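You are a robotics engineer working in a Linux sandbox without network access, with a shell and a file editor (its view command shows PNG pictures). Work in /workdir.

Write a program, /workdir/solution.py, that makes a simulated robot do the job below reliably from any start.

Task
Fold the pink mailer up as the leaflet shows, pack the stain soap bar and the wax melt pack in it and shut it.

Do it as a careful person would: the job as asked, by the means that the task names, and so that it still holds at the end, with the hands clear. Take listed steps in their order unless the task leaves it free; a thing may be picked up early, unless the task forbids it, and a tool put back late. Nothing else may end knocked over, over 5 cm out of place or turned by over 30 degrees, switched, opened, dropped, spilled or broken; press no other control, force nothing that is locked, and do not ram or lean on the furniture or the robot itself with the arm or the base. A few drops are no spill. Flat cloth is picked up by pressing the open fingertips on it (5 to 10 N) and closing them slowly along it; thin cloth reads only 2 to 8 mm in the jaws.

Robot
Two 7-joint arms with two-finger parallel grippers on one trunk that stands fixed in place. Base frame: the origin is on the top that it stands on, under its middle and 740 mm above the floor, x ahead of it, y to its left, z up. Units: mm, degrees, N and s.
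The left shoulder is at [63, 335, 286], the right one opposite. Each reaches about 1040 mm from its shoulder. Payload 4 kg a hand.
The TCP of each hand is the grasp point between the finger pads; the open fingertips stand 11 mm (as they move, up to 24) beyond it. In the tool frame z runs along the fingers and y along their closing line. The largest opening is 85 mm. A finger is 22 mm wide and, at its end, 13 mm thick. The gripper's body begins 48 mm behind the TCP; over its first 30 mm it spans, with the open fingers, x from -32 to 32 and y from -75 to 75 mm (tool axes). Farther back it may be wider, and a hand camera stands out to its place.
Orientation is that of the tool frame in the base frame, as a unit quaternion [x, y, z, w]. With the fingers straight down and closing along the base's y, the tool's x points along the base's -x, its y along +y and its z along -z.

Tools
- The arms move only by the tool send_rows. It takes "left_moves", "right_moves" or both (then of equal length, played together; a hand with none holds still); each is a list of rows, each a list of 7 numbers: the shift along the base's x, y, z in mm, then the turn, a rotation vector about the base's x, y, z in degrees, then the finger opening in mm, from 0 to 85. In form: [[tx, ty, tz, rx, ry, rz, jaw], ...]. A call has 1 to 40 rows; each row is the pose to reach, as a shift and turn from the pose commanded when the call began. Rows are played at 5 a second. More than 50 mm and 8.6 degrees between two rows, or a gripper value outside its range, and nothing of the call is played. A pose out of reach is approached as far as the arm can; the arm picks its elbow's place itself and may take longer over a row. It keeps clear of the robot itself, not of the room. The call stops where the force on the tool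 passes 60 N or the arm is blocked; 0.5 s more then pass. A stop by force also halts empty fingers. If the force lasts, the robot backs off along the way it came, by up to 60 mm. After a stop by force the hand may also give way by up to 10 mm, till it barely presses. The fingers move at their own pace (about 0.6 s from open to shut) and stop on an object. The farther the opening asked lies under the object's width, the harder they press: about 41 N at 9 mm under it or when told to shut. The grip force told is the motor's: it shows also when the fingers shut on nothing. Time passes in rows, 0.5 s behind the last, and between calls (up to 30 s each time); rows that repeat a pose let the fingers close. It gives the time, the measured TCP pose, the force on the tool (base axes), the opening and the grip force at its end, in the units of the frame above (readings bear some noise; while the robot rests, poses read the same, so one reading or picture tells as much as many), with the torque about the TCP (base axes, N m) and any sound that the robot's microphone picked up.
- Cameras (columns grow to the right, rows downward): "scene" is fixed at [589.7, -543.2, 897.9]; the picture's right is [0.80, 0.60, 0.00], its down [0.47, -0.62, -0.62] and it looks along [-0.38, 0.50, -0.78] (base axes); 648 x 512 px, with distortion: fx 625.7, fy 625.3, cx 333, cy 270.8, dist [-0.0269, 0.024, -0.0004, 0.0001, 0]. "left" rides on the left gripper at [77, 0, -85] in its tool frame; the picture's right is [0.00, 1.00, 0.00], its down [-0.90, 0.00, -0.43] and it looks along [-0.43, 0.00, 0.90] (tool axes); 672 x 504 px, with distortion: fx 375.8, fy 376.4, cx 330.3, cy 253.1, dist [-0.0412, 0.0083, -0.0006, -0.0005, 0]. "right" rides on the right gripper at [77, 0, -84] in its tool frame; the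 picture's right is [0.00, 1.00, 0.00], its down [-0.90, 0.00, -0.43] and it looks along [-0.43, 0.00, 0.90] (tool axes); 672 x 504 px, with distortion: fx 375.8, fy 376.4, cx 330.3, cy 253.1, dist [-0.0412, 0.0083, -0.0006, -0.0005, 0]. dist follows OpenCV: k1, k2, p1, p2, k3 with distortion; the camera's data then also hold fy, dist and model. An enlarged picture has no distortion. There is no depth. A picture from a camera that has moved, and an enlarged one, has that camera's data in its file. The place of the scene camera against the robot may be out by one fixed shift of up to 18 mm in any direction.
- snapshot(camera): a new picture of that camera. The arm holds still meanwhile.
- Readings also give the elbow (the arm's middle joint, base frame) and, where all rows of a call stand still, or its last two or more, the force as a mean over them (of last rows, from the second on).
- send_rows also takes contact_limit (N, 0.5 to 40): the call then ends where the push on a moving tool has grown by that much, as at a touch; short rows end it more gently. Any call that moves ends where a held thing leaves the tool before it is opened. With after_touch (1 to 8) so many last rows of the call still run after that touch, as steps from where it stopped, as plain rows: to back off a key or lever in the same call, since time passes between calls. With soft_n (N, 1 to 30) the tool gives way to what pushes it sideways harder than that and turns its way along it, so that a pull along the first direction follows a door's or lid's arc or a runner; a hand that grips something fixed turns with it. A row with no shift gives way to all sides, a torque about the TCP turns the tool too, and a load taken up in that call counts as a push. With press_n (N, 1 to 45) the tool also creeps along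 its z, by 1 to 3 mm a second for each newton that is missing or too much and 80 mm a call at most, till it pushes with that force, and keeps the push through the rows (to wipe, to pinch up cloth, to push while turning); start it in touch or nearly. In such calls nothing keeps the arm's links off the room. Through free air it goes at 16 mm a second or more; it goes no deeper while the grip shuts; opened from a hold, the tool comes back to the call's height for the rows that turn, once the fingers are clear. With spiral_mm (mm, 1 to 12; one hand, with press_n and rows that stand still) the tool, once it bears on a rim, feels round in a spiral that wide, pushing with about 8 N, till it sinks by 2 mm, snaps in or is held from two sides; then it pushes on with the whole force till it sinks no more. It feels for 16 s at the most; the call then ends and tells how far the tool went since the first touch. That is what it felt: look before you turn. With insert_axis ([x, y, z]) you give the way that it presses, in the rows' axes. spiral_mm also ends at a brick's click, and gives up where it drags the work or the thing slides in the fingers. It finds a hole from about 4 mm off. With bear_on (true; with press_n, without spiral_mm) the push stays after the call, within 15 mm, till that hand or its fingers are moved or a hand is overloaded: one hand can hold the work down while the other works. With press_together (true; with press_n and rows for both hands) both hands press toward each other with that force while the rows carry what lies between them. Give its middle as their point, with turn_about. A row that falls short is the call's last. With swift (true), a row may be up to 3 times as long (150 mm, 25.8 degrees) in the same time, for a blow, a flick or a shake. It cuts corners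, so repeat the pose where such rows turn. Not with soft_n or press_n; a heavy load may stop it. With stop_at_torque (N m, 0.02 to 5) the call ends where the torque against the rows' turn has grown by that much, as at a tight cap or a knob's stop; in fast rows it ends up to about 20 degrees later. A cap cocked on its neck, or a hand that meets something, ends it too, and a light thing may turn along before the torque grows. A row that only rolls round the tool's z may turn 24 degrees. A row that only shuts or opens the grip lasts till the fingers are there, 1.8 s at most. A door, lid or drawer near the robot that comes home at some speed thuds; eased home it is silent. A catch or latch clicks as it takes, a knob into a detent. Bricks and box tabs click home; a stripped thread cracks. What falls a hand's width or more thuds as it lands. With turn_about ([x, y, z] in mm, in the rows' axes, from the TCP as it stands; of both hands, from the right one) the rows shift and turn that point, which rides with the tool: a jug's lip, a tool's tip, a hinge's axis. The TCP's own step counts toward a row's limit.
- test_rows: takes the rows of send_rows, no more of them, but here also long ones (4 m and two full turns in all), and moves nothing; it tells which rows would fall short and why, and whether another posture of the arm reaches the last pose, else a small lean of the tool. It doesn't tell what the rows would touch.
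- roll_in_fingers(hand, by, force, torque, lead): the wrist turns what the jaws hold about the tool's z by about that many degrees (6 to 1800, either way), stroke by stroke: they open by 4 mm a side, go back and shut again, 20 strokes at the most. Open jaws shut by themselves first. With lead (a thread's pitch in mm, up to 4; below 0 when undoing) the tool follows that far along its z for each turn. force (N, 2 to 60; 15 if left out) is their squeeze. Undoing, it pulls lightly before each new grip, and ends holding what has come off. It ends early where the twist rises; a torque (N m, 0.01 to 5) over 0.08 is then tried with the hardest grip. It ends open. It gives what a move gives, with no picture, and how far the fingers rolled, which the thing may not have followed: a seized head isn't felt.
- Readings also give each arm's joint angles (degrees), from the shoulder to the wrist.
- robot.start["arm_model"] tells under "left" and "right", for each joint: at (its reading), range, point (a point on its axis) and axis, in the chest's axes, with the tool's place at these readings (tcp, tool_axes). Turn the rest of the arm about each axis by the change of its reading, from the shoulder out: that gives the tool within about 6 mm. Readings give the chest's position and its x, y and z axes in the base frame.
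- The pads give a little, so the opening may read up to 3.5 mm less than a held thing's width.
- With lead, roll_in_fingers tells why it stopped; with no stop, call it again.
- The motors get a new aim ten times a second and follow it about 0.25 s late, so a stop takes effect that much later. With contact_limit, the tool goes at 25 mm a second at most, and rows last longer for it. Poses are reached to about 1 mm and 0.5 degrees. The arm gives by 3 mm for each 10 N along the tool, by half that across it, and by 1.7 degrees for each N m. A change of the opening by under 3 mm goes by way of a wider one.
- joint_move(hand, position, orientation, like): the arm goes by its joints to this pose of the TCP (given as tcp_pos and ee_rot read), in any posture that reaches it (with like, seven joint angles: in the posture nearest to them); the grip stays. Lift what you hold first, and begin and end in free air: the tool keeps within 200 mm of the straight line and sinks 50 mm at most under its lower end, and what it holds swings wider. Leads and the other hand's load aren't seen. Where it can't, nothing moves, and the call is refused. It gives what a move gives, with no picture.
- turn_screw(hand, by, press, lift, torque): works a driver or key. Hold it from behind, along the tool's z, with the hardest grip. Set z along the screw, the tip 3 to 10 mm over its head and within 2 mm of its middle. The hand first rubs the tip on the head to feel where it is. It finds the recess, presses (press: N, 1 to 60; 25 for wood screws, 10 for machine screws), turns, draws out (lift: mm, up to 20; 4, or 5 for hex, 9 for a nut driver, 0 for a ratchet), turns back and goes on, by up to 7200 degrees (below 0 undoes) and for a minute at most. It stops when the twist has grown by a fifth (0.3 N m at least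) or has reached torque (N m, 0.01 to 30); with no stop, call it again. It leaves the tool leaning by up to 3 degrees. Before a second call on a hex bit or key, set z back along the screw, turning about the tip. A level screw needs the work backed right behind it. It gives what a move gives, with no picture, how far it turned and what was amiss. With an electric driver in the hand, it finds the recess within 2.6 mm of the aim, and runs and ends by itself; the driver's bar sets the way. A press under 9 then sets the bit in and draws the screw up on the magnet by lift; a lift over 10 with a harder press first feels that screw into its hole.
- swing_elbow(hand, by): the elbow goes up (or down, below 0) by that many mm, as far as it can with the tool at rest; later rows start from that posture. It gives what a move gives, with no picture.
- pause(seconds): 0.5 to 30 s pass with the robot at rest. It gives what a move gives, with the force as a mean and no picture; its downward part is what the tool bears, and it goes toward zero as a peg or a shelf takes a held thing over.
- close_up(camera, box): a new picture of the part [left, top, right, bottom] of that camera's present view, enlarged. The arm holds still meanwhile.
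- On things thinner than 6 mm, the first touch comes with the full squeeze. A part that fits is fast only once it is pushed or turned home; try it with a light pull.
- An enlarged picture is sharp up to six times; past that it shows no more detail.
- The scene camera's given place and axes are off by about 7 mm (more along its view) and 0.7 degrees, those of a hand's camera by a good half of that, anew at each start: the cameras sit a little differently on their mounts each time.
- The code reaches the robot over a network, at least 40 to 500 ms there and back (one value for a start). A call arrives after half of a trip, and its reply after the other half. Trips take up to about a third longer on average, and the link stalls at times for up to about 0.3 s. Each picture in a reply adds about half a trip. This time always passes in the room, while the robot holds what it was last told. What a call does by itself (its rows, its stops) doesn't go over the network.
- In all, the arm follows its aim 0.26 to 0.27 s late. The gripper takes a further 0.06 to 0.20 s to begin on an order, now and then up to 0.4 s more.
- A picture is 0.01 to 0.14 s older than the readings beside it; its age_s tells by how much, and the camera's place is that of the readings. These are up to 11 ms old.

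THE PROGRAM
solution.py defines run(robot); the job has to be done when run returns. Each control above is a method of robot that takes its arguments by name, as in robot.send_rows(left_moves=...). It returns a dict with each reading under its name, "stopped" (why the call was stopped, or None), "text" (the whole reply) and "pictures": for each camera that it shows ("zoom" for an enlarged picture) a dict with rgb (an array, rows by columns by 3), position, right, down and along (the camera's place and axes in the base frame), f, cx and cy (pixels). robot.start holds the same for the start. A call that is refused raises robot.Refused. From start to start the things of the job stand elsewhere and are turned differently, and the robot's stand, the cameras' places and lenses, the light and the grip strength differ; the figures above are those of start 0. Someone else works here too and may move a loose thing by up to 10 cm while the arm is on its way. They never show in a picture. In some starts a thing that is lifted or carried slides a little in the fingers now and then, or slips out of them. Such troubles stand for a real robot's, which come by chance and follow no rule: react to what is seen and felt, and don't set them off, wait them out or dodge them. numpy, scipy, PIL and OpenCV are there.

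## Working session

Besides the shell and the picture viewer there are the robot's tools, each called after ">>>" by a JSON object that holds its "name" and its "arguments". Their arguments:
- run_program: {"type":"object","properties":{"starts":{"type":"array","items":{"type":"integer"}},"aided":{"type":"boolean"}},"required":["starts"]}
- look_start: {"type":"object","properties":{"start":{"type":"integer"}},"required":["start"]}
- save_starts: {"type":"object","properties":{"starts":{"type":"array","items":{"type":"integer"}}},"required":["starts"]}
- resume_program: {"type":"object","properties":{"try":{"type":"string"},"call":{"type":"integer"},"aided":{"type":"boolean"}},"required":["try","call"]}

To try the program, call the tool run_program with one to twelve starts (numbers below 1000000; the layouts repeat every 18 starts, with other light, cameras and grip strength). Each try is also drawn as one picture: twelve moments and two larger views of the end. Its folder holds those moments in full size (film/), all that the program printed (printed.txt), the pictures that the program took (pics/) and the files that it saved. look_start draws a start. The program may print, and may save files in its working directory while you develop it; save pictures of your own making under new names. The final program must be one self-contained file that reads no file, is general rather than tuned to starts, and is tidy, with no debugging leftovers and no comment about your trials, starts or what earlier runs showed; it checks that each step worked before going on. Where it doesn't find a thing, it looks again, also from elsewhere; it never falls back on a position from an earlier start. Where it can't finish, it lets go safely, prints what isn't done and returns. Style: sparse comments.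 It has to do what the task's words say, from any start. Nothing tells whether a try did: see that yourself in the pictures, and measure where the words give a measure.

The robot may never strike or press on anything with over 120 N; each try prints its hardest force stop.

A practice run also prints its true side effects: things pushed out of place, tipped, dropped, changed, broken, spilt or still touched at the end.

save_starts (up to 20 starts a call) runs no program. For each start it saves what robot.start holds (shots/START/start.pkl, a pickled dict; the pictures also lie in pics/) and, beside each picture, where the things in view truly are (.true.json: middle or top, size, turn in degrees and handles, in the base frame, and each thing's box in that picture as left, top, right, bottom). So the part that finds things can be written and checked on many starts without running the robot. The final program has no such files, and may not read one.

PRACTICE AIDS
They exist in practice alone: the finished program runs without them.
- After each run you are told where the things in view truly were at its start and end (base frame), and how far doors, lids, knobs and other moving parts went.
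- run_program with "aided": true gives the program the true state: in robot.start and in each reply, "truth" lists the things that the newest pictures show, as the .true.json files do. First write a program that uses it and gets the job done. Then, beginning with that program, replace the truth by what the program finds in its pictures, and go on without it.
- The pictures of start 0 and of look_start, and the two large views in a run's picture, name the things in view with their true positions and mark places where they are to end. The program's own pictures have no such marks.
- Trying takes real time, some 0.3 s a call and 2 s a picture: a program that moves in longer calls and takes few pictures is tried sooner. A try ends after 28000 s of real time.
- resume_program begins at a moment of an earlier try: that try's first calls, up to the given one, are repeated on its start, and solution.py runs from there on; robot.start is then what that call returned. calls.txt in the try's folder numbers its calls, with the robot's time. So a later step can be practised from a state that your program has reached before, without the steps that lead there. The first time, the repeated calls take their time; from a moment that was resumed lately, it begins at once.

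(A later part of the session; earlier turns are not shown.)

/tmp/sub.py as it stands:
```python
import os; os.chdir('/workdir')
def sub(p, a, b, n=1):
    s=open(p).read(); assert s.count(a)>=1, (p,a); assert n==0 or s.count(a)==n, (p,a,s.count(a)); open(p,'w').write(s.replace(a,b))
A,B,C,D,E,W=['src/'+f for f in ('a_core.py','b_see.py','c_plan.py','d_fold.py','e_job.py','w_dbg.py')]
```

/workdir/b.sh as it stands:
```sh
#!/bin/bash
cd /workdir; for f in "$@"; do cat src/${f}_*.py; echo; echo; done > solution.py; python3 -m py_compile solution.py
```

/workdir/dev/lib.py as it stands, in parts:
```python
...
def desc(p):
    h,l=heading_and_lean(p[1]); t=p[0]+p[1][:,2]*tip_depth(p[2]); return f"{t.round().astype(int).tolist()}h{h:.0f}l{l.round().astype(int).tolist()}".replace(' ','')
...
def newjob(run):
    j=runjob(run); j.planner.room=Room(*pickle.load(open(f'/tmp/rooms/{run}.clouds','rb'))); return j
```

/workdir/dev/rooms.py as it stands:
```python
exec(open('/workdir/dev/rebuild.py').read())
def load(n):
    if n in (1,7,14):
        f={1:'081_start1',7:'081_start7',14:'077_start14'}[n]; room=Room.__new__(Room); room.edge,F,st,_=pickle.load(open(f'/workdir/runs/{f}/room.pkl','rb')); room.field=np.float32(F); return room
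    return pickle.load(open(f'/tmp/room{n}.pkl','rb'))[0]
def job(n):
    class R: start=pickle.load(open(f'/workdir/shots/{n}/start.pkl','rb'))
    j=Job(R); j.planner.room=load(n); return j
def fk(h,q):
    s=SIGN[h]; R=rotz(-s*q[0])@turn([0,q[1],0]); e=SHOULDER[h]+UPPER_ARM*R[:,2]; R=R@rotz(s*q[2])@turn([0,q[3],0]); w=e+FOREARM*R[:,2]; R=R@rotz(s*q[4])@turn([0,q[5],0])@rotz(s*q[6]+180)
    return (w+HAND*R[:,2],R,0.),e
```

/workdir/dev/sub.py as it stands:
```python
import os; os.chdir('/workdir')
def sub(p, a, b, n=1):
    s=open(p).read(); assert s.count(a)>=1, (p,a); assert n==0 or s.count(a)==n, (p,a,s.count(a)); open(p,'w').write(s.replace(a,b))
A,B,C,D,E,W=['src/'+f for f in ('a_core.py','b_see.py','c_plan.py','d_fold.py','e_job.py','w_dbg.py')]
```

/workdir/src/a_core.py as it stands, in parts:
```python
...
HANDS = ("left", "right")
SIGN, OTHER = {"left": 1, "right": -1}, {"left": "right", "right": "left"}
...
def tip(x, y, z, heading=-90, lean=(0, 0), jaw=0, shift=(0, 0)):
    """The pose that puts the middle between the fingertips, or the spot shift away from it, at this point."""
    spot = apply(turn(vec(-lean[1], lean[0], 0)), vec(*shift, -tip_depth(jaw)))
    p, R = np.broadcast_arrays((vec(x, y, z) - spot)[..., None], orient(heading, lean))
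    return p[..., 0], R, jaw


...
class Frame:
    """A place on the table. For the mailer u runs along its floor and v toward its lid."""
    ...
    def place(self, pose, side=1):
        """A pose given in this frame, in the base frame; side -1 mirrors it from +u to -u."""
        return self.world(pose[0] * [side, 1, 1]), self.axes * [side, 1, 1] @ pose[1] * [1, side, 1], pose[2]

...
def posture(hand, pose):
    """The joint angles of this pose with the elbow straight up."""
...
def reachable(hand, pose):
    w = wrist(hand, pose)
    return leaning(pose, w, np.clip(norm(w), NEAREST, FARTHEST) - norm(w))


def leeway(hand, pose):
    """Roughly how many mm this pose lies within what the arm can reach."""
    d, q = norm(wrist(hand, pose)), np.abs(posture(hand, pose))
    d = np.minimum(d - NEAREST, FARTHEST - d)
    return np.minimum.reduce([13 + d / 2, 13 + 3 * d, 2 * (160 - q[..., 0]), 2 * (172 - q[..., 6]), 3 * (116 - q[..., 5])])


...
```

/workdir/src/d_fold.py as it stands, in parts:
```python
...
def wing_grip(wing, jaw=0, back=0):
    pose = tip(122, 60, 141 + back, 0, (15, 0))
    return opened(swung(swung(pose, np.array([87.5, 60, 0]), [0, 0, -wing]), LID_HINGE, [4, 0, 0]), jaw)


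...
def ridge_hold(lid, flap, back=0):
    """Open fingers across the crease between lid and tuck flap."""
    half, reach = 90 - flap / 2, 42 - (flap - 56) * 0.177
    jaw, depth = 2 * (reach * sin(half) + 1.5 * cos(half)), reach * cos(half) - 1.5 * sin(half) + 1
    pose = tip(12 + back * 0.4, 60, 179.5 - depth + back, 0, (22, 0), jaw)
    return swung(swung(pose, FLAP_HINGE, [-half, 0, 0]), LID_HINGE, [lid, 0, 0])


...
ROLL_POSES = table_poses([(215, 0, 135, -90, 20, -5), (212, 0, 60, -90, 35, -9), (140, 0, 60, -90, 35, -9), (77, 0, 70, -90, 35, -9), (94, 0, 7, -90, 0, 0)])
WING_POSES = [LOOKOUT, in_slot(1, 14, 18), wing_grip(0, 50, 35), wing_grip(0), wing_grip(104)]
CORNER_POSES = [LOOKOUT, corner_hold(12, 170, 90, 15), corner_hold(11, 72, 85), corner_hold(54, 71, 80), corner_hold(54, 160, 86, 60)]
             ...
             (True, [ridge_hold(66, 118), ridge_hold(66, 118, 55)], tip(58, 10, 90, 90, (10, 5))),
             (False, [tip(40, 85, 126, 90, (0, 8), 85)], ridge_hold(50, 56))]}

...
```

```bash
cd /workdir && sed -n 1,95p src/c_plan.py; sed -n 236,286p src/e_job.py
```

```text
# ---------------------------------------------------------------- planning

CELL, CORNER, CELLS = 12, np.array([-400, -1000, 0]), (125, 167, 70)
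NOTHING = np.zeros((0, 3)), np.zeros(0)
LEAFLET_WIDTH, LEAFLET_HEIGHT, LEAFLET_SLOPE = 420, 268, 0.55
SILL_HEIGHT, SILL_DEPTH = 400, 55


def squeeze(spare, wanted=20):
    """A cost that begins where less than wanted is to spare."""
    return np.maximum(wanted - spare, 0) ** 2


def wound(hand, path):
    """The cost of a path on which the wrist would roll past its stop."""
    return 5000 * (np.abs(np.diff(posture(hand, path)[..., 6])) > 290).sum(-1)


def counted(points):
    cells = np.int32(np.round((points - CORNER) / CELL))
    cells = cells[((cells >= 0) & (cells < CELLS)).all(1)]
    return np.bincount(np.ravel_multi_index(cells.T, CELLS), minlength=np.prod(CELLS)).reshape(CELLS)


def depth_in(mask):
    return np.float32(CELL * np.where(mask, ndimage.distance_transform_edt(mask) - 0.5, 0.5 - ndimage.distance_transform_edt(~mask)))


def hull(mask):
    return cv2.fillConvexPoly(np.zeros(mask.shape, np.uint8), cv2.convexHull(np.int32(np.argwhere(mask)[:, ::-1])), 1) > 0


def leaflet_among(points):
    """Points all over the leaning leaflet, of which only the printed parts are among these."""
    def fullest(values, width):
        values = np.sort(values)
        counts = np.searchsorted(values, values + width) - np.arange(len(values))
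        return counts.max(), values[counts.argmax()] + width / 2

    def seen(way):
        return Frame(0, 0, way).local(points) - np.outer(points[:, 2], (0, LEAFLET_SLOPE, 0))

    if len(points) < 100:
        return NOTHING[0]
    (_, depth), way = max((fullest(seen(way)[:, 1], 22), way) for way in range(360))
    u, v, z = seen(way).T
    on = np.abs(v - depth) < 11
    on &= np.abs(u - fullest(u[on], LEAFLET_WIDTH + CELL)[1]) < LEAFLET_WIDTH / 2 + CELL
    if on.sum() < 100 or z[on].std() < 30:
        return NOTHING[0]
    u, z = grid(np.arange(u[on].max() - LEAFLET_WIDTH, u[on].min() + LEAFLET_WIDTH, 4), range(0, LEAFLET_HEIGHT, 4)).T
    return Frame(0, 0, way).world(vec(u, depth + LEAFLET_SLOPE * z, z))


@cache
def stand_field():
    x, y, z = [np.float32(low + CELL * np.arange(n)) for low, n in zip(CORNER, CELLS)]
    field = np.full(CELLS, np.float32(1e3))
    for a, b, c, radius in np.float32(np.c_[STAND]):
        field = np.minimum(field, np.sqrt((x[:, None, None] - a) ** 2 + (y[:, None] - b) ** 2 + (z - c) ** 2) - radius)
    # Flat card slides under the robot's feet.
    return np.where(z < 20, np.maximum(field, 14), field)


class Room:
    """Distances from the table's edge and from all that stands fixed. What was not seen to be free counts as taken."""

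    def __init__(self, clouds, visited, loose=NOTHING):
        """clouds: the stereo points, each lot with its camera's place; visited: where the arms were; loose: the things of the job."""
        def cover(points, margin=0):
            mask = counted(points * [1, 1, 0])[..., 0] > 0
            return ndimage.distance_transform_edt(~mask) * CELL <= margin if mask.any() else mask

        points = np.concatenate([cloud for cloud, _ in clouds])
        floor = np.concatenate([(eye + (p - eye) * (eye[2] / (eye[2] - p[:, 2:])))[np.abs(p[:, 2] + 740) < 70] for p, eye in clouds])
        table = ndimage.binary_opening(cover(points[np.abs(points[:, 2]) < 12]) & ~cover(loose[0], 15), iterations=2)
        pieces = ndimage.label(ndimage.binary_dilation(table, iterations=4) | cover(loose[0], 15))[0]
        table = table & (pieces == np.bincount(pieces[table], minlength=1).argmax()) | cover(np.zeros((1, 3)), 45)
        self.edge = depth_in(hull(table))
        free = hull(table | ndimage.binary_opening(cover(floor, 12), iterations=2) | cover(loose[0], 40) | cover(visited[0], 90))

        solid = (counted(points[points[:, 2] > 30]) >= 3) & ~cover(loose[0], 30)[..., None]
        pieces = ndimage.label(solid, np.ones((3, 3, 3)))[0]
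        solid &= np.bincount(pieces.ravel())[pieces] >= 6
        solid |= counted(leaflet_among(CORNER + CELL * np.argwhere(solid & (self.edge > 20)[..., None]))) > 0
        solid = np.maximum.accumulate(solid[..., ::-1], -1)[..., ::-1]
        # A sill is too plain to show, so it is allowed for on every wall.
        free = depth_in(free)[..., None] > SILL_DEPTH * (CELL * np.arange(CELLS[2]) > SILL_HEIGHT)
        free |= cover(np.array(list(SHOULDER.values())), 110)[..., None]
        self.field = np.minimum(depth_in(free & ~solid) - 5, stand_field())

    def clearance(self, body):
        cells = np.moveaxis((body[0] - CORNER) / CELL, -1, 0)
        return (ndimage.map_coordinates(self.field, cells, order=1, mode="nearest") - body[1]).min(-1)

        here = self.mailer.state[:3].copy()
        way = np.r_[goal[:2] - here[:2], wrap(goal[2] - here[2])]
        path = here + way * np.linspace(0, min(1 / self.traction, 150 / apart(goal, here)), 8)[:, None]
        grips = self.plan_drag(path)
        for hand, grip in grips.items():
            self.planner.travel(hand, raised(self.mailer.frame.place(grip), 10), 100, alone=hand == "left")
        paths = {hand: [reachable(hand, Frame(*place).place(raised(grip, -7))) for place in path] for hand, grip in grips.items()}
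        trouble = self.arms.go({hand: poses[:1] for hand, poses in paths.items()}, step=6, rest=1) or self.planner.go(paths, step=7, rest=1)
        if trouble:
            self.shunned = joined(self.shunned, (np.array([self.arms.pose(hand)[0] for hand in HANDS]), np.full(2, -30.0)))
        require(not self.planner.go({hand: [reachable(hand, raised(self.arms.aim[hand], 105))] for hand in HANDS}), "the hands could not be lifted")
        self.mailer.state[:3] = here + (path[-1] - here) * (0.25 if trouble else 0.8 * self.traction)
        self.look()
        self.traction = np.clip(apart(self.mailer.state[:3], here) / apart(path[-1], here), 0.25, 0.7)

    def take(self, hand, heading):
        """Pinches the front wall with this hand."""
        if self.carrier != (hand, heading):
            self.release()
            self.end_holds(90)
            pinch_wall(hand, front_pinch(heading, 22 if self.packed else 4), 100, alone=True)
            self.carrier, self.unpinched = (hand, heading), self.mailer["front"]
            self.look({"front": 90})

    def release(self):
        if self.carrier:
            hand, self.carrier = self.carrier[0], None
            hand.grip(85)
            hand.move(raised(hand.aim, 90))
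            self.look({"front": self.unpinched})

    def end_holds(self, height):
        for hand in self.hands:
            if hand.hold:
                hand.lift(height)

    def bring(self, station):
        """Carries the mailer to this station by its front wall, unless it is nearly there."""
        cost = self.station_cost(station)([self.mailer.state[:3], self.stations[station]])
        if cost[0] < cost[1] + 150 and apart(self.mailer.state[:3], self.stations[station]) < (20 if self.carrier else 60):
            return
        shape = {panel: self.mailer[panel] for panel in list(self.mailer.index)[1:]}
        hand, heading, path = self.plan_carry(self.mailer.state[:3], station, shape, self.loose_goods())
        self.take(hand, heading)
        path += (self.mailer.state[:3] - path[0]) * np.linspace(1, 0, len(path))[:, None]
        poses, card = Frame(*path.T).place(hand.aim, hand.side), self.card(shape)
        swept = [arm_balls(hand.name, raised(opened(poses, 85), up)) for up in (0, 90)] + [(Frame(*columns(path)).world(card[0]), card[1])]
        self.planner.make_way(hand.other.name, joined(*map(thinned, swept)))
        trouble = self.planner.go({hand.name: unstacked(reachable(hand.name, poses))}, step=40)
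        self.mailer.state[:3] = min(path, key=lambda place: norm(Frame(*place).place(front_pinch(heading)(0, 6, 0), hand.side)[0] - self.arms.pose(hand.name)[0]))
        require(not trouble and hand.pinches(), "the mailer was lost on its way")
```

```bash
cd /workdir && cat dry2.sh dev/lib.py; tail -40 /tmp/fake/17/log.txt | cut -c1-220
```

```text
#!/bin/bash
# dry2.sh RUN_startN ... : dry runs in the rooms of real runs
cd /workdir; export OMP_NUM_THREADS=1 OPENBLAS_NUM_THREADS=1
echo "$@" | tr ' ' '\n' | xargs -P2 -I{} sh -c 'r={}; python3 dev/fake.py $(( ${r##*start} % 18 )) /workdir/runs/$r/room.pkl > /tmp/fake_$r.txt 2>&1'
for n in "$@"; do sed -e "s/[]'[]//g" -e 's/travel, travel/travel/' -e 's/\.0,/,/g' /tmp/fake_$n.txt | cut -c1-230 | head -${N:-12}; done
exec(open('/workdir/dev/rooms.py').read())
def desc(p):
    h,l=heading_and_lean(p[1]); t=p[0]+p[1][:,2]*tip_depth(p[2]); return f"{t.round().astype(int).tolist()}h{h:.0f}l{l.round().astype(int).tolist()}".replace(' ','')
def show(j,st,steps):
    P=j.planner
    for step in steps:
        lead=j.leader(step,st); print('  ',step,j.roles([st],step).ravel().round())
        for leading,poses,hold in STAGES[step]:
            a=lead if leading else lead.other; hb=arm_balls(a.other.name,Frame(*st).place(hold,a.other.side))
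            for hand,p in [(a,p) for p in poses]+[(a.other,hold)]:
                w=reachable(hand.name,Frame(*st).place(p,hand.side)); b=arm_balls(hand.name,w); room=P.room.clearance((b[0][:-3],b[1][:-3])); lw=leeway(hand.name,w)
                g=between((b[0][8:-2:2],b[1][8:-2:2]),(hb[0][8:-2:2],hb[1][8:-2:2])) if hand is a else 99
                if min(room,lw,g)<10: q=posture(hand.name,w); print('     ',hand.name[0],desc(p),f'room {room:.0f} lee {lw:.0f} gap {g:.0f} d{norm(wrist(hand.name,w)):.0f} q7 {q[6]:.0f}')
def runjob(run):
    j=job(0) if False else None
    class R: start=pickle.load(open('/workdir/shots/9/start.pkl','rb'))
    j=Job(R); room=Room.__new__(Room); room.edge,F,st,_=pickle.load(open(f'/workdir/runs/{run}/room.pkl','rb')); room.field=np.minimum(np.float32(F),stand_field()); j.planner.room=room
    return j
def drawmap(j,places=(),shape=TRAY,s=0.55):
    r=j.planner.room; ys=np.arange(800,-800,-1/s); xs=np.arange(900,-300,-1/s); X,Y=np.meshgrid(xs,ys,indexing='ij')
    im=np.full(X.shape+(3,),60,np.uint8); im[r.support(vec(X,Y,0))>0]=(200,180,140)
    for z,c in ((50,(150,150,255)),(150,(90,90,230)),(250,(30,30,160))):
        im[r.clearance((vec(X,Y,z)[...,None,:],np.zeros(1)))<0]=c
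    px=lambda p:(int((800-p[1])*s),int((900-p[0])*s))
    for g in range(-800,900,200): cv2.line(im,px((g,-800)),px((g,800)),(120,120,120)); cv2.line(im,px((-300,g)),px((900,g)),(120,120,120))
    for pl in places:
        for p in Frame(*pl).world(j.card(shape)[0]): cv2.circle(im,px(p),1,(255,0,120),-1)
    return im
def newjob(run):
    j=runjob(run); j.planner.room=Room(*pickle.load(open(f'/tmp/rooms/{run}.clouds','rb'))); return j
#324 t582 r tip[231,-32,126] e[0.0,0.0,0.0] F[0.0,0.7,0.6] w3 q[31,22,0,125,-44,48,-31] 
#325 t583 r tip[169,-104,180] e[0.0,0.0,0.0] F[0.0,0.7,0.6] w3 q[51,-6,0,135,-15,44,-75] 
#326 t585 l tip[340,124,80] e[0.0,0.0,0.0] F[-0.1,1.3,0.6] w3 q[29,44,-4,91,-4,75,4] 
#327 t586 l tip[340,124,62] e[0.0,0.0,0.0] F[-0.1,1.3,0.6] w3 q[29,46,-4,92,-3,73,4] 
#328 t587 l tip[340,124,62] e[0.0,0.0,0.0] F[-0.1,1.3,0.6] w3 q[29,46,-4,92,-3,73,4] 
#329 t595 r tip[144,-5,179] e[0.0,0.0,0.0] F[0.0,0.7,0.6] w50.0 q[72,2,-6,130,5,33,153] 
#330 t596 r tip[142,-4,144] e[0.0,0.0,0.0] F[0.0,0.7,0.6] w50.0 q[73,7,-6,134,8,25,149] 
#331 t597 r tip[142,-3,141] e[0.0,0.0,0.0] F[0.0,0.7,0.6] w3 q[73,7,-6,134,8,25,149] 
#332 t600 r tip[194,13,138] e[0.0,0.0,0.0] F[0.0,0.7,0.6] w3 q[31,24,-29,113,-10,49,288] 
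#333 t602 r tip[179,-5,139] e[0.0,0.0,0.0] F[0.0,0.7,0.6] w3 q[35,14,-22,127,-21,35,260] 
#334 t603 r tip[179,-5,139] e[0.0,0.0,0.0] F[0.0,0.7,0.6] w24.0 q[35,14,-22,127,-21,35,260] 
#335 t604 r tip[181,-6,184] e[0.0,0.0,0.0] F[0.0,0.7,0.6] w24.0 q[34,8,-22,122,-21,45,258] 
#336 t605 r tip[169,-104,200] e[0.0,0.0,0.0] F[0.0,0.7,0.6] w3 q[29,-8,-19,132,-18,50,288] 
###### bend_flap ['right'] 336
   route r False spare 59 -15 19 rows 14 top 276 cpu 1.8
LETGO 336 there was no free way for the right hand ['bend_flap', 'fold_flap', 'travel', 'travel', 'require']
#337 t606 l tip[340,124,62] e[0.0,0.0,0.0] F[-0.1,1.3,0.6] w23.0 q[29,46,-4,92,-3,73,4] 
#338 t607 l tip[359,117,100] e[0.0,0.0,0.0] F[-0.1,1.3,0.6] w23.0 q[28,44,-4,86,-3,80,4] 
#339 t608 r tip[169,-104,200] e[0.0,0.0,0.0] F[0.0,0.7,0.6] w23.0 q[29,-8,-19,132,-18,50,288] 
#340 t609 r tip[171,-113,239] e[0.0,0.0,0.0] F[0.0,0.7,0.6] w23.0 q[28,-13,-16,127,-17,60,289] 
###### bend_flap ['right'] 340
   route r False spare 61 -15 40 rows 47 top 262 cpu 0.4
LETGO 340 there was no free way for the right hand ['bend_flap', 'hold_corner', 'travel', 'travel', 'cleared_route', 'require']
#341 t610 l tip[360,117,101] e[0.0,0.0,0.0] F[-0.1,1.3,0.6] w43.0 q[28,44,-4,86,-3,80,4] 
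#342 t611 l tip[379,110,135] e[0.0,0.0,0.0] F[-0.1,1.3,0.6] w43.0 q[28,44,-4,79,-3,88,4] 
#343 t612 r tip[171,-113,241] e[0.0,0.0,0.0] F[0.0,0.7,0.6] w43.0 q[28,-13,-16,127,-17,60,289] 
#344 t614 r tip[174,-122,280] e[0.0,0.0,0.0] F[0.0,0.7,0.6] w43.0 q[27,-16,-14,121,-16,69,290] 
###### bend_flap ['right'] 344
   route r False spare 68 -15 40 rows 47 top 301 cpu 0.4
LETGO 344 there was no free way for the right hand ['bend_flap', 'hold_corner', 'travel', 'travel', 'cleared_route', 'require']
#345 t614 l tip[381,109,139] e[0.0,0.0,0.0] F[-0.1,1.3,0.6] w63.0 q[28,44,-4,79,-3,88,4] 
#346 t616 l tip[401,102,173] e[0.0,0.0,0.0] F[-0.1,1.3,0.6] w63.0 q[28,44,-4,72,-3,95,4] 
#347 t617 r tip[174,-122,284] e[0.0,0.0,0.0] F[0.0,0.7,0.6] w63.0 q[27,-16,-14,121,-16,69,290] 
#348 t618 r tip[176,-131,323] e[0.0,0.0,0.0] F[0.0,0.7,0.6] w63.0 q[27,-17,-11,115,-16,77,290] 
FAILED there was no free way for the right hand
LETGO 348 there was no free way for the right hand ['fold', 'fold', 'fold', 'logged', 'bend_flap', 'hold_corner', 'travel', 'travel', 'cleared_route', 'require']
#349 t619 l tip[404,101,178] e[0.0,0.0,0.0] F[-0.1,1.3,0.6] w83.0 q[28,44,-4,72,-3,95,4] 
#350 t620 l tip[423,94,213] e[0.0,0.0,0.0] F[-0.1,1.3,0.6] w83.0 q[28,45,-4,63,-3,103,3] 
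#351 t621 r tip[177,-132,329] e[0.0,0.0,0.0] F[0.0,0.7,0.6] w83.0 q[27,-17,-11,115,-16,77,290] 
#352 t622 r tip[179,-141,368] e[0.0,0.0,0.0] F[0.0,0.7,0.6] w83.0 q[27,-18,-9,109,-15,85,290] 
```

```bash
cd /workdir && cp -r src src_ctx16 && python3 - <<'E'
exec(open('/workdir/dev/sub.py').read())
sub(D,"wing_grip(0, 50, 35), wing_grip(0), wing_grip(104)]","wing_grip(0, 50, 35), *map(wing_grip, (0, 35, 70, 104))]")
sub(D,"""             (False, [tip(40, 85, 126, 90, (0, 8), 85)], ridge_hold(50, 56))]}""","""             (False, [tip(40, 85, 126, 90, (0, 8), 85)], ridge_hold(50, 56)),
             (False, [tip(22, 80, 105, 90, (0, 8), 85), tip(58, 50, 112, 90, (10, 5)), tip(58, 10, 112, 90, (10, 5))], ridge_hold(66, 118))]}""")
E
./b.sh a b c d e w; N=14 timeout 570 ./dry2.sh 088_start17 088_start6
```

```text
==== layout 17
PLAN cpu 6 148 {walls: (281, 181, 83, 21), ears: (277, -311, 109, 2), sides: (296, 182, 83, 0), tilt: (303, 188, 112, 155), bend: (257, 66, 55, 1), shut: (286, 15, 91, 0)}
  park green  229. -371.  328.  545. -513.  152.
  park purple 190. 112. 269. 522. 255. 164.
  118 r d 339..344 q7 16 room -3 turn_ears, fold_ears
  304 r d 300..416 q7 172 room 68 bend_wing, fold_wing
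LETGO 336 there was no free way for the right hand bend_flap, fold_flap, travel, require
LETGO 340 there was no free way for the right hand bend_flap, hold_corner, travel, cleared_route, require
LETGO 344 there was no free way for the right hand bend_flap, hold_corner, travel, cleared_route, require
FAILED there was no free way for the right hand
LETGO 348 there was no free way for the right hand fold, fold, fold, logged, bend_flap, hold_corner, travel, cleared_route, require
  322 l d 608..628 q7 6 room -14 let_go, let_go
Not done from folding the wings and the tuck flap on: there was no free way for the right hand.
  joint moves 21 swings 7
==== layout 6
PLAN cpu 6 149 {walls: (361, -342, 135, 1), ears: (300, -375, 122, 0), sides: (349, -305, 135, 1), tilt: (479, -439, 99, 176), bend: (259, -258, 85, 1), shut: (326, -344, 75, 12)}
  park green  497. -502.  204. 193.  -1. 315.
  park purple  118. -110.  310.  88. 104. 363.
  64 r d 245..501 q7 177 room 68 raise_back, tilt_floor
DONE 355 613 cpu 243
  joint moves 18 swings 6
```

```bash
cd /workdir && cat > /tmp/t.py <<'E'
exec(open('/workdir/dev/lib.py').read())
j=newjob('088_start17')
st=(257,66,55)
for h in HANDS:
  for p in WING_POSES:
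    w=reachable(h,Frame(*st).place(p,SIGN[h])); print(h,desc(w),posture(h,w).round(), leeway(h,w).round())
E
python3 /tmp/t.py; grep -n -B3 -A14 "bend_wing" /tmp/fake/17/log.txt | cut -c1-170 | head -50
```

```text
left [386,207,120]h-35l[13,1] [ 17.  27.   0. 107.  -5.  58.  21.] 113.0
left [273,93,11]h-35l[11,-16] [ 51.  41.   0. 110.   3.  48. -18.] 105.0
left [285,196,179]h56l[12,10] [ 15.   9.   0. 122. -15.  59. -62.] 74.0
left [282,197,141]h56l[12,10] [ 15.  12.   0. 126. -16.  52. -59.] 64.0
left [295,181,139]h20l[17,3] [ 22.  19.   0. 117. -11.  60. -36.] 89.0
left [296,160,139]h-15l[18,-6] [ 32.  23.   0. 110.  -4.  65. -14.] 105.0
left [285,143,138]h-49l[13,-14] [ 42.  24.   0. 109.   2.  65.   6.] 107.0
right [168,-104,120]h-35l[4,-12] [ 51.   4.   0. 142. -22.  28. -67.] 19.0
right [237,42,11]h-35l[19,-5] [ 51.  43.   0. 106. -26.  43. -65.] 115.0
right [144,-5,179]h-126l[-5,-15] [ 78.   2.   0. 130.   4.  33. 153.] 38.0
right [142,-3,141]h-126l[-5,-15] [ 79.   7.   0. 133.   6.  25. 151.] 42.0
right [162,-9,139]h-90l[3,-17] [  62.    8.    0.  134.  -25.   27. -132.] 43.0
right [182,-3,139]h-55l[12,-15] [ 53.  14.   0. 125. -29.  40. -85.] 67.0
right [194,13,138]h-21l[17,-8] [ 53.  22.   0. 113. -24.  52. -58.] 98.0
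348-#310 t560 l tip[273,93,15] e[0.0,0.0,0.0] F[-0.1,1.3,0.6] w57.0 q[49,42,-2,108,3,50,-18] 
349-#311 t561 l tip[273,93,115] e[0.0,0.0,0.0] F[-0.1,1.3,0.6] w57.0 q[48,31,-2,104,3,66,-17] 
350-###### place_tray ['bend'] 311
351:###### bend_wing ['left'] 311
352-#312 t563 l tip[386,208,180] e[0.0,0.0,0.0] F[-0.1,1.3,0.6] w3 q[16,21,0,102,-5,69,20] 
353-#313 t565 r tip[231,-31,80] e[0.0,0.0,0.0] F[0.0,0.7,0.6] w3 q[30,29,-2,128,-50,40,-22] 
354-#314 t566 r tip[231,-31,62] e[0.0,0.0,0.0] F[0.0,0.7,0.6] w3 q[29,32,-3,129,-53,37,-19] 
355-#315 t567 r tip[231,-31,62] e[0.0,0.0,0.0] F[0.0,0.7,0.6] w3 q[29,32,-3,129,-53,37,-19] 
356-#316 t570 l tip[284,197,179] e[0.0,0.0,0.0] F[-0.1,1.3,0.6] w50.0 q[27,9,13,122,-17,60,-59] 
357-#317 t571 l tip[282,198,144] e[0.0,0.0,0.0] F[-0.1,1.3,0.6] w50.0 q[26,12,13,126,-19,53,-55] 
358-#318 t572 l tip[282,198,141] e[0.0,0.0,0.0] F[-0.1,1.3,0.6] w3 q[26,12,13,126,-19,53,-55] 
359-#319 t576 l tip[285,144,138] e[0.0,0.0,0.0] F[-0.1,1.3,0.6] w3 q[35,24,-9,109,5,66,2] 
360-#320 t577 l tip[296,164,139] e[0.0,0.0,0.0] F[-0.1,1.3,0.6] w3 q[30,23,0,111,-5,64,-18] 
361-#321 t578 l tip[296,164,139] e[0.0,0.0,0.0] F[-0.1,1.3,0.6] w24.0 q[30,23,0,111,-5,64,-18] 
362-#322 t579 l tip[299,162,184] e[0.0,0.0,0.0] F[-0.1,1.3,0.6] w24.0 q[30,19,0,107,-5,72,-19] 
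363-#323 t580 l tip[386,208,200] e[0.0,0.0,0.0] F[-0.1,1.3,0.6] w3 q[15,20,-2,100,-4,72,19] 
364:###### bend_wing ['right'] 323
365-#324 t582 r tip[231,-31,126] e[0.0,0.0,0.0] F[0.0,0.7,0.6] w3 q[32,22,1,125,-44,48,-31] 
366-#325 t583 r tip[168,-104,180] e[0.0,0.0,0.0] F[0.0,0.7,0.6] w3 q[51,-6,0,135,-15,44,-76] 
367-#326 t585 l tip[340,124,80] e[0.0,0.0,0.0] F[-0.1,1.3,0.6] w3 q[29,44,-4,91,-3,75,4] 
368-#327 t586 l tip[340,124,62] e[0.0,0.0,0.0] F[-0.1,1.3,0.6] w3 q[29,46,-4,92,-3,73,4] 
369-#328 t587 l tip[340,124,62] e[0.0,0.0,0.0] F[-0.1,1.3,0.6] w3 q[29,46,-4,92,-3,73,4] 
370-#329 t595 r tip[144,-5,179] e[0.0,0.0,0.0] F[0.0,0.7,0.6] w50.0 q[72,2,-6,130,5,33,153] 
371-#330 t596 r tip[142,-3,144] e[0.0,0.0,0.0] F[0.0,0.7,0.6] w50.0 q[73,7,-6,133,8,25,149] 
372-#331 t597 r tip[142,-2,141] e[0.0,0.0,0.0] F[0.0,0.7,0.6] w3 q[73,7,-6,133,8,25,149] 
373-#332 t600 r tip[194,14,138] e[0.0,0.0,0.0] F[0.0,0.7,0.6] w3 q[31,24,-29,113,-10,49,288] 
374-#333 t602 r tip[178,-4,139] e[0.0,0.0,0.0] F[0.0,0.7,0.6] w3 q[35,14,-22,127,-21,35,260] 
375-#334 t603 r tip[179,-4,139] e[0.0,0.0,0.0] F[0.0,0.7,0.6] w24.0 q[35,14,-22,127,-21,35,260] 
376-#335 t604 r tip[181,-6,184] e[0.0,0.0,0.0] F[0.0,0.7,0.6] w24.0 q[34,8,-22,122,-21,45,258] 
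377-#336 t605 r tip[168,-104,200] e[0.0,0.0,0.0] F[0.0,0.7,0.6] w3 q[29,-8,-19,132,-18,50,288] 
378-###### bend_flap ['right'] 336
```

```bash
cd /workdir && python3 - <<'E'
exec(open('/workdir/dev/sub.py').read())
sub(D,"*map(wing_grip, (0, 35, 70, 104))]","*map(wing_grip, range(0, 106, 21))]")
E
./b.sh a b c d e w; N=14 timeout 570 ./dry2.sh 088_start17 088_start19
```

```text
==== layout 17
PLAN cpu 5 149 {walls: (281, 181, 83, 21), ears: (277, -311, 109, 2), sides: (296, 182, 83, 0), tilt: (303, 188, 112, 155), bend: (244, -12, 97, 1), shut: (286, 15, 91, 0)}
  park green  229. -371.  328.  545. -513.  152.
  park purple 190. 112. 269. 522. 255. 164.
  118 r d 339..344 q7 16 room -3 turn_ears, fold_ears
DONE 375 668 cpu 257
  joint moves 23 swings 8
==== layout 1
  carry tilt right 0 856, 1119, 704, 704
PLAN cpu 6 96 {walls: (305, 204, 79, 0), ears: (285, 221, 73, 2), sides: (293, 209, 79, 50), tilt: (303, 189, 112, 145), bend: (283, 61, 91, 13), shut: (283, 61, 91, 15)}
  park purple  12. 217. 232. 539. 236. 160.
  carry tilt right 0 856, 1119, 704, 704
DONE 355 601 cpu 151
  joint moves 26 swings 8
```

```bash
cd /workdir && cat src/w_dbg.py | head -90
```

```text
import pickle
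from PIL import Image


SHORT = {"front wall": "F", "back wall": "B", "left front ear": "lfe", "right front ear": "rfe", "left back ear": "lbe", "right back ear": "rbe",
         "left outer wall": "lo", "right outer wall": "ro", "left wall top": "lt", "right wall top": "rt", "left inner wall": "li", "right inner wall": "ri",
         "left lid wing": "lw", "right lid wing": "rw", "lid": "L", "tuck flap": "T"}


class Dbg(Arms):
    def __init__(s, robot):
        s.log = open("log.txt", "w"); s.calls = RESUME["call"] if RESUME else 0; s.truth = robot.start.get("truth"); s.scene = robot.start["pictures"].get("scene") if "pictures" in robot.start else None
        s.last = {}; s.F = None
        super().__init__(robot)
    def say(s, *a):
        print(*a, file=s.log); s.log.flush()
    def call(s, name, **kw):
        before = s.state; r = super().call(name, **kw)
        if name != "test_rows": s.calls += 1
        if name in ("joint_move", "swing_elbow"): s.say(f"   elbow {kw['hand'][0]} t{r['clock']:.0f}", [round(a) for a in r[kw['hand'] + '_joint angles']], r["stopped"] or "", "swing" * (name == "swing_elbow"), *re.findall(r".*leant.*", r["text"]),
            f"moved {norm(np.array(r[kw['hand'] + '_tcp_pos']) - before[kw['hand'] + '_tcp_pos']):.1f}")
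        if "truth" in r: s.truth = r["truth"]
        s.reply = r
        for l in r.get('text','').split('\n'):
            if re.search('heard', l) and 'clock' in r.get('text', ''): s.say('   SOUND', s.calls, l)
        return r
    def go(s, paths, *a, **kw):
        t = super().go(paths, *a, **kw); r = s.state
        F = s.frame() if s.truth else Frame(0, 0, 0)
        for h, p in paths.items():
            pos, R, _ = s.pose(h); tp = F.local(pos + R[:, 2] * tip_depth(s.pose(h)[2]))
            s.say(f"#{s.calls} t{r['clock']:.0f} {h[0]} tip{tp.round().astype(int).tolist()} e{((pos - p[-1][0]) @ F.axes).round(1).tolist()} F{(s.force(h) @ F.axes).round(1).tolist()} w{r[h+'_grip_width']} q{[round(a) for a in r[h+'_joint angles']]}".replace(", ", ","), s.changes())
        extra = [l[:170] for l in r["text"].split("\n") if not l.startswith(("left_", "right_", "clock", "chest", "stops so far", "heard")) and "joints allow" not in l and l.strip()]
        if extra: s.say("   ", extra)
        return t
    def angles(s):
        return {SHORT.get(t["name"][12:], t["name"][12:]): t["now"] for t in s.truth or [] if "now" in t}
    def changes(s):
        a = s.angles(); c = {k: v for k, v in a.items() if abs(v - s.last.get(k, 0)) > 1.5}; s.last.update(c)
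        return " ".join(f"{k}={v:.0f}" for k, v in c.items())
    def thing(s, name):
        return next((t for t in s.truth if t["name"] == name), None)
    def frame(s):
        t = {x["name"].replace("pink mailer ", ""): x for x in s.truth}
        if "pink mailer" not in t: return s.F or Frame(0, 0, 0)
        known = {"front wall": (0, -59), "back wall": (0, 59), "left outer wall": (-98, 0), "right outer wall": (98, 0)}
        c, yaw = np.array([*t["pink mailer"]["centre"][:2], 0.0]), t["pink mailer"]["yaw"]
        ax = [bearing(t[n]["axis"]) + d for n, d in (("back wall", 0), ("front wall", 180), ("left outer wall", -90), ("right outer wall", 90)) if n in t]
        if ax: yaw = yaw + 0.5 * np.mean(wrap(np.array(ax) - yaw))
        cs = [c] + [np.array([*t[n]["pivot"][:2], 0]) - rotz(yaw) @ np.array([*k, 0]) for n, k in known.items() if n in t]
        s.F = Frame(*np.mean(cs, 0)[:2], yaw)
        return s.F


import time, traceback, os
Arms, _Job = Dbg, Job
ABBR = lambda k: "".join(w[0] for w in k.split()).replace("f", "T") if k == "flap" else {"front": "F", "back": "B", "lid": "L"}.get(k) or {"l": "r", "r": "l"}[k[0]] + "".join(w[0] for w in k.split()[1:])


def _overlay(E, things, P):
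    im = P.rgb.copy()
    for thing in things:
        px = P.project(thing.outline(thing.state, P.position), E.mount(P))[0]
        for q in np.clip(px, -999, 9999): cv2.circle(im, tuple(np.int32(q)), 0, (255, 255, 255))
        e = E.edges(thing, P, 3)
        if e:
            for k, n, o in zip(e[0], e[1], e[3]): cv2.circle(im, tuple(np.int32(px[k] * 8)), 12, (0, 255, 0) if np.isfinite(o) else (0, 0, 255), -1, shift=3)
    return cv2.resize(im, (560, 420), interpolation=cv2.INTER_AREA)


class Job(_Job):
    def __init__(s, robot):
        super().__init__(robot); s.say = s.arms.say; s.count = 0; s.leaders = []; s.depth = 0; refine = s.eyes.refine; route = s.planner.route
        def logged(thing, pictures, doubt, calibrate=False):
            q, left = refine(thing, pictures, doubt, calibrate); g = s.arms; e = ""
            if g.truth and g.thing(thing.name):
                t = g.thing(thing.name); F = g.frame() if thing is s.mailer else Frame(*t["centre"][:2], t["yaw"])
                e = f"err{F.local(thing.frame.origin)[:2].round(1).tolist()} {wrap(2 * (thing.state[2] - F.yaw)) / 2:.1f} tilt{t.get('tilt')}"
            tr = g.angles() if g.truth else {}
            folds = " ".join(f"{ABBR(k)}={thing[k]:.0f}" + (f"/{tr[ABBR(k)]:.0f}" if ABBR(k) in tr else "") for k in list(thing.index)[1:] if doubt[thing.index[k]] > 5) if thing is s.mailer else ""
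            s.say(f"  == #{g.calls} {thing.colour} {thing.state[:3].round().astype(int).tolist()} q{q:.2f} s{left[:2].max():.1f} {e} {folds}".replace(", ", ","))
            if pictures: cv2.imwrite(f"fit_{g.calls:03d}_{thing.colour}.jpg", np.hstack([_overlay(s.eyes, [thing], P) for P in pictures[-3:]])[..., ::-1])
            if q < 0.75 and not calibrate: pickle.dump((thing.state, doubt, s.eyes.mounts, [{k: v for k, v in vars(P).items() if k != "fields"} for P in pictures[-3:]]), open(f"bad_{g.calls:03d}.pkl", "wb"))
            return q, left
        def routed(hand, goal, height, avoid, load=None):
            t = time.process_time(); path, free = route(hand, goal, height, avoid, load); t = time.process_time() - t
            sp = s.planner.spare(hand, stacked(path[:-1]), avoid)
            if t > 0.2 or sp.min() < 0 or not free: s.say(f"   route {hand[0]} {free} spare {sp[0]:.0f} {sp.min():.0f} {sp[-1]:.0f} rows {len(path)} top {max(p[0][2] for p in path):.0f} cpu {t:.1f}")
            return path, free
        s.eyes.refine, s.planner.route = logged, routed
```

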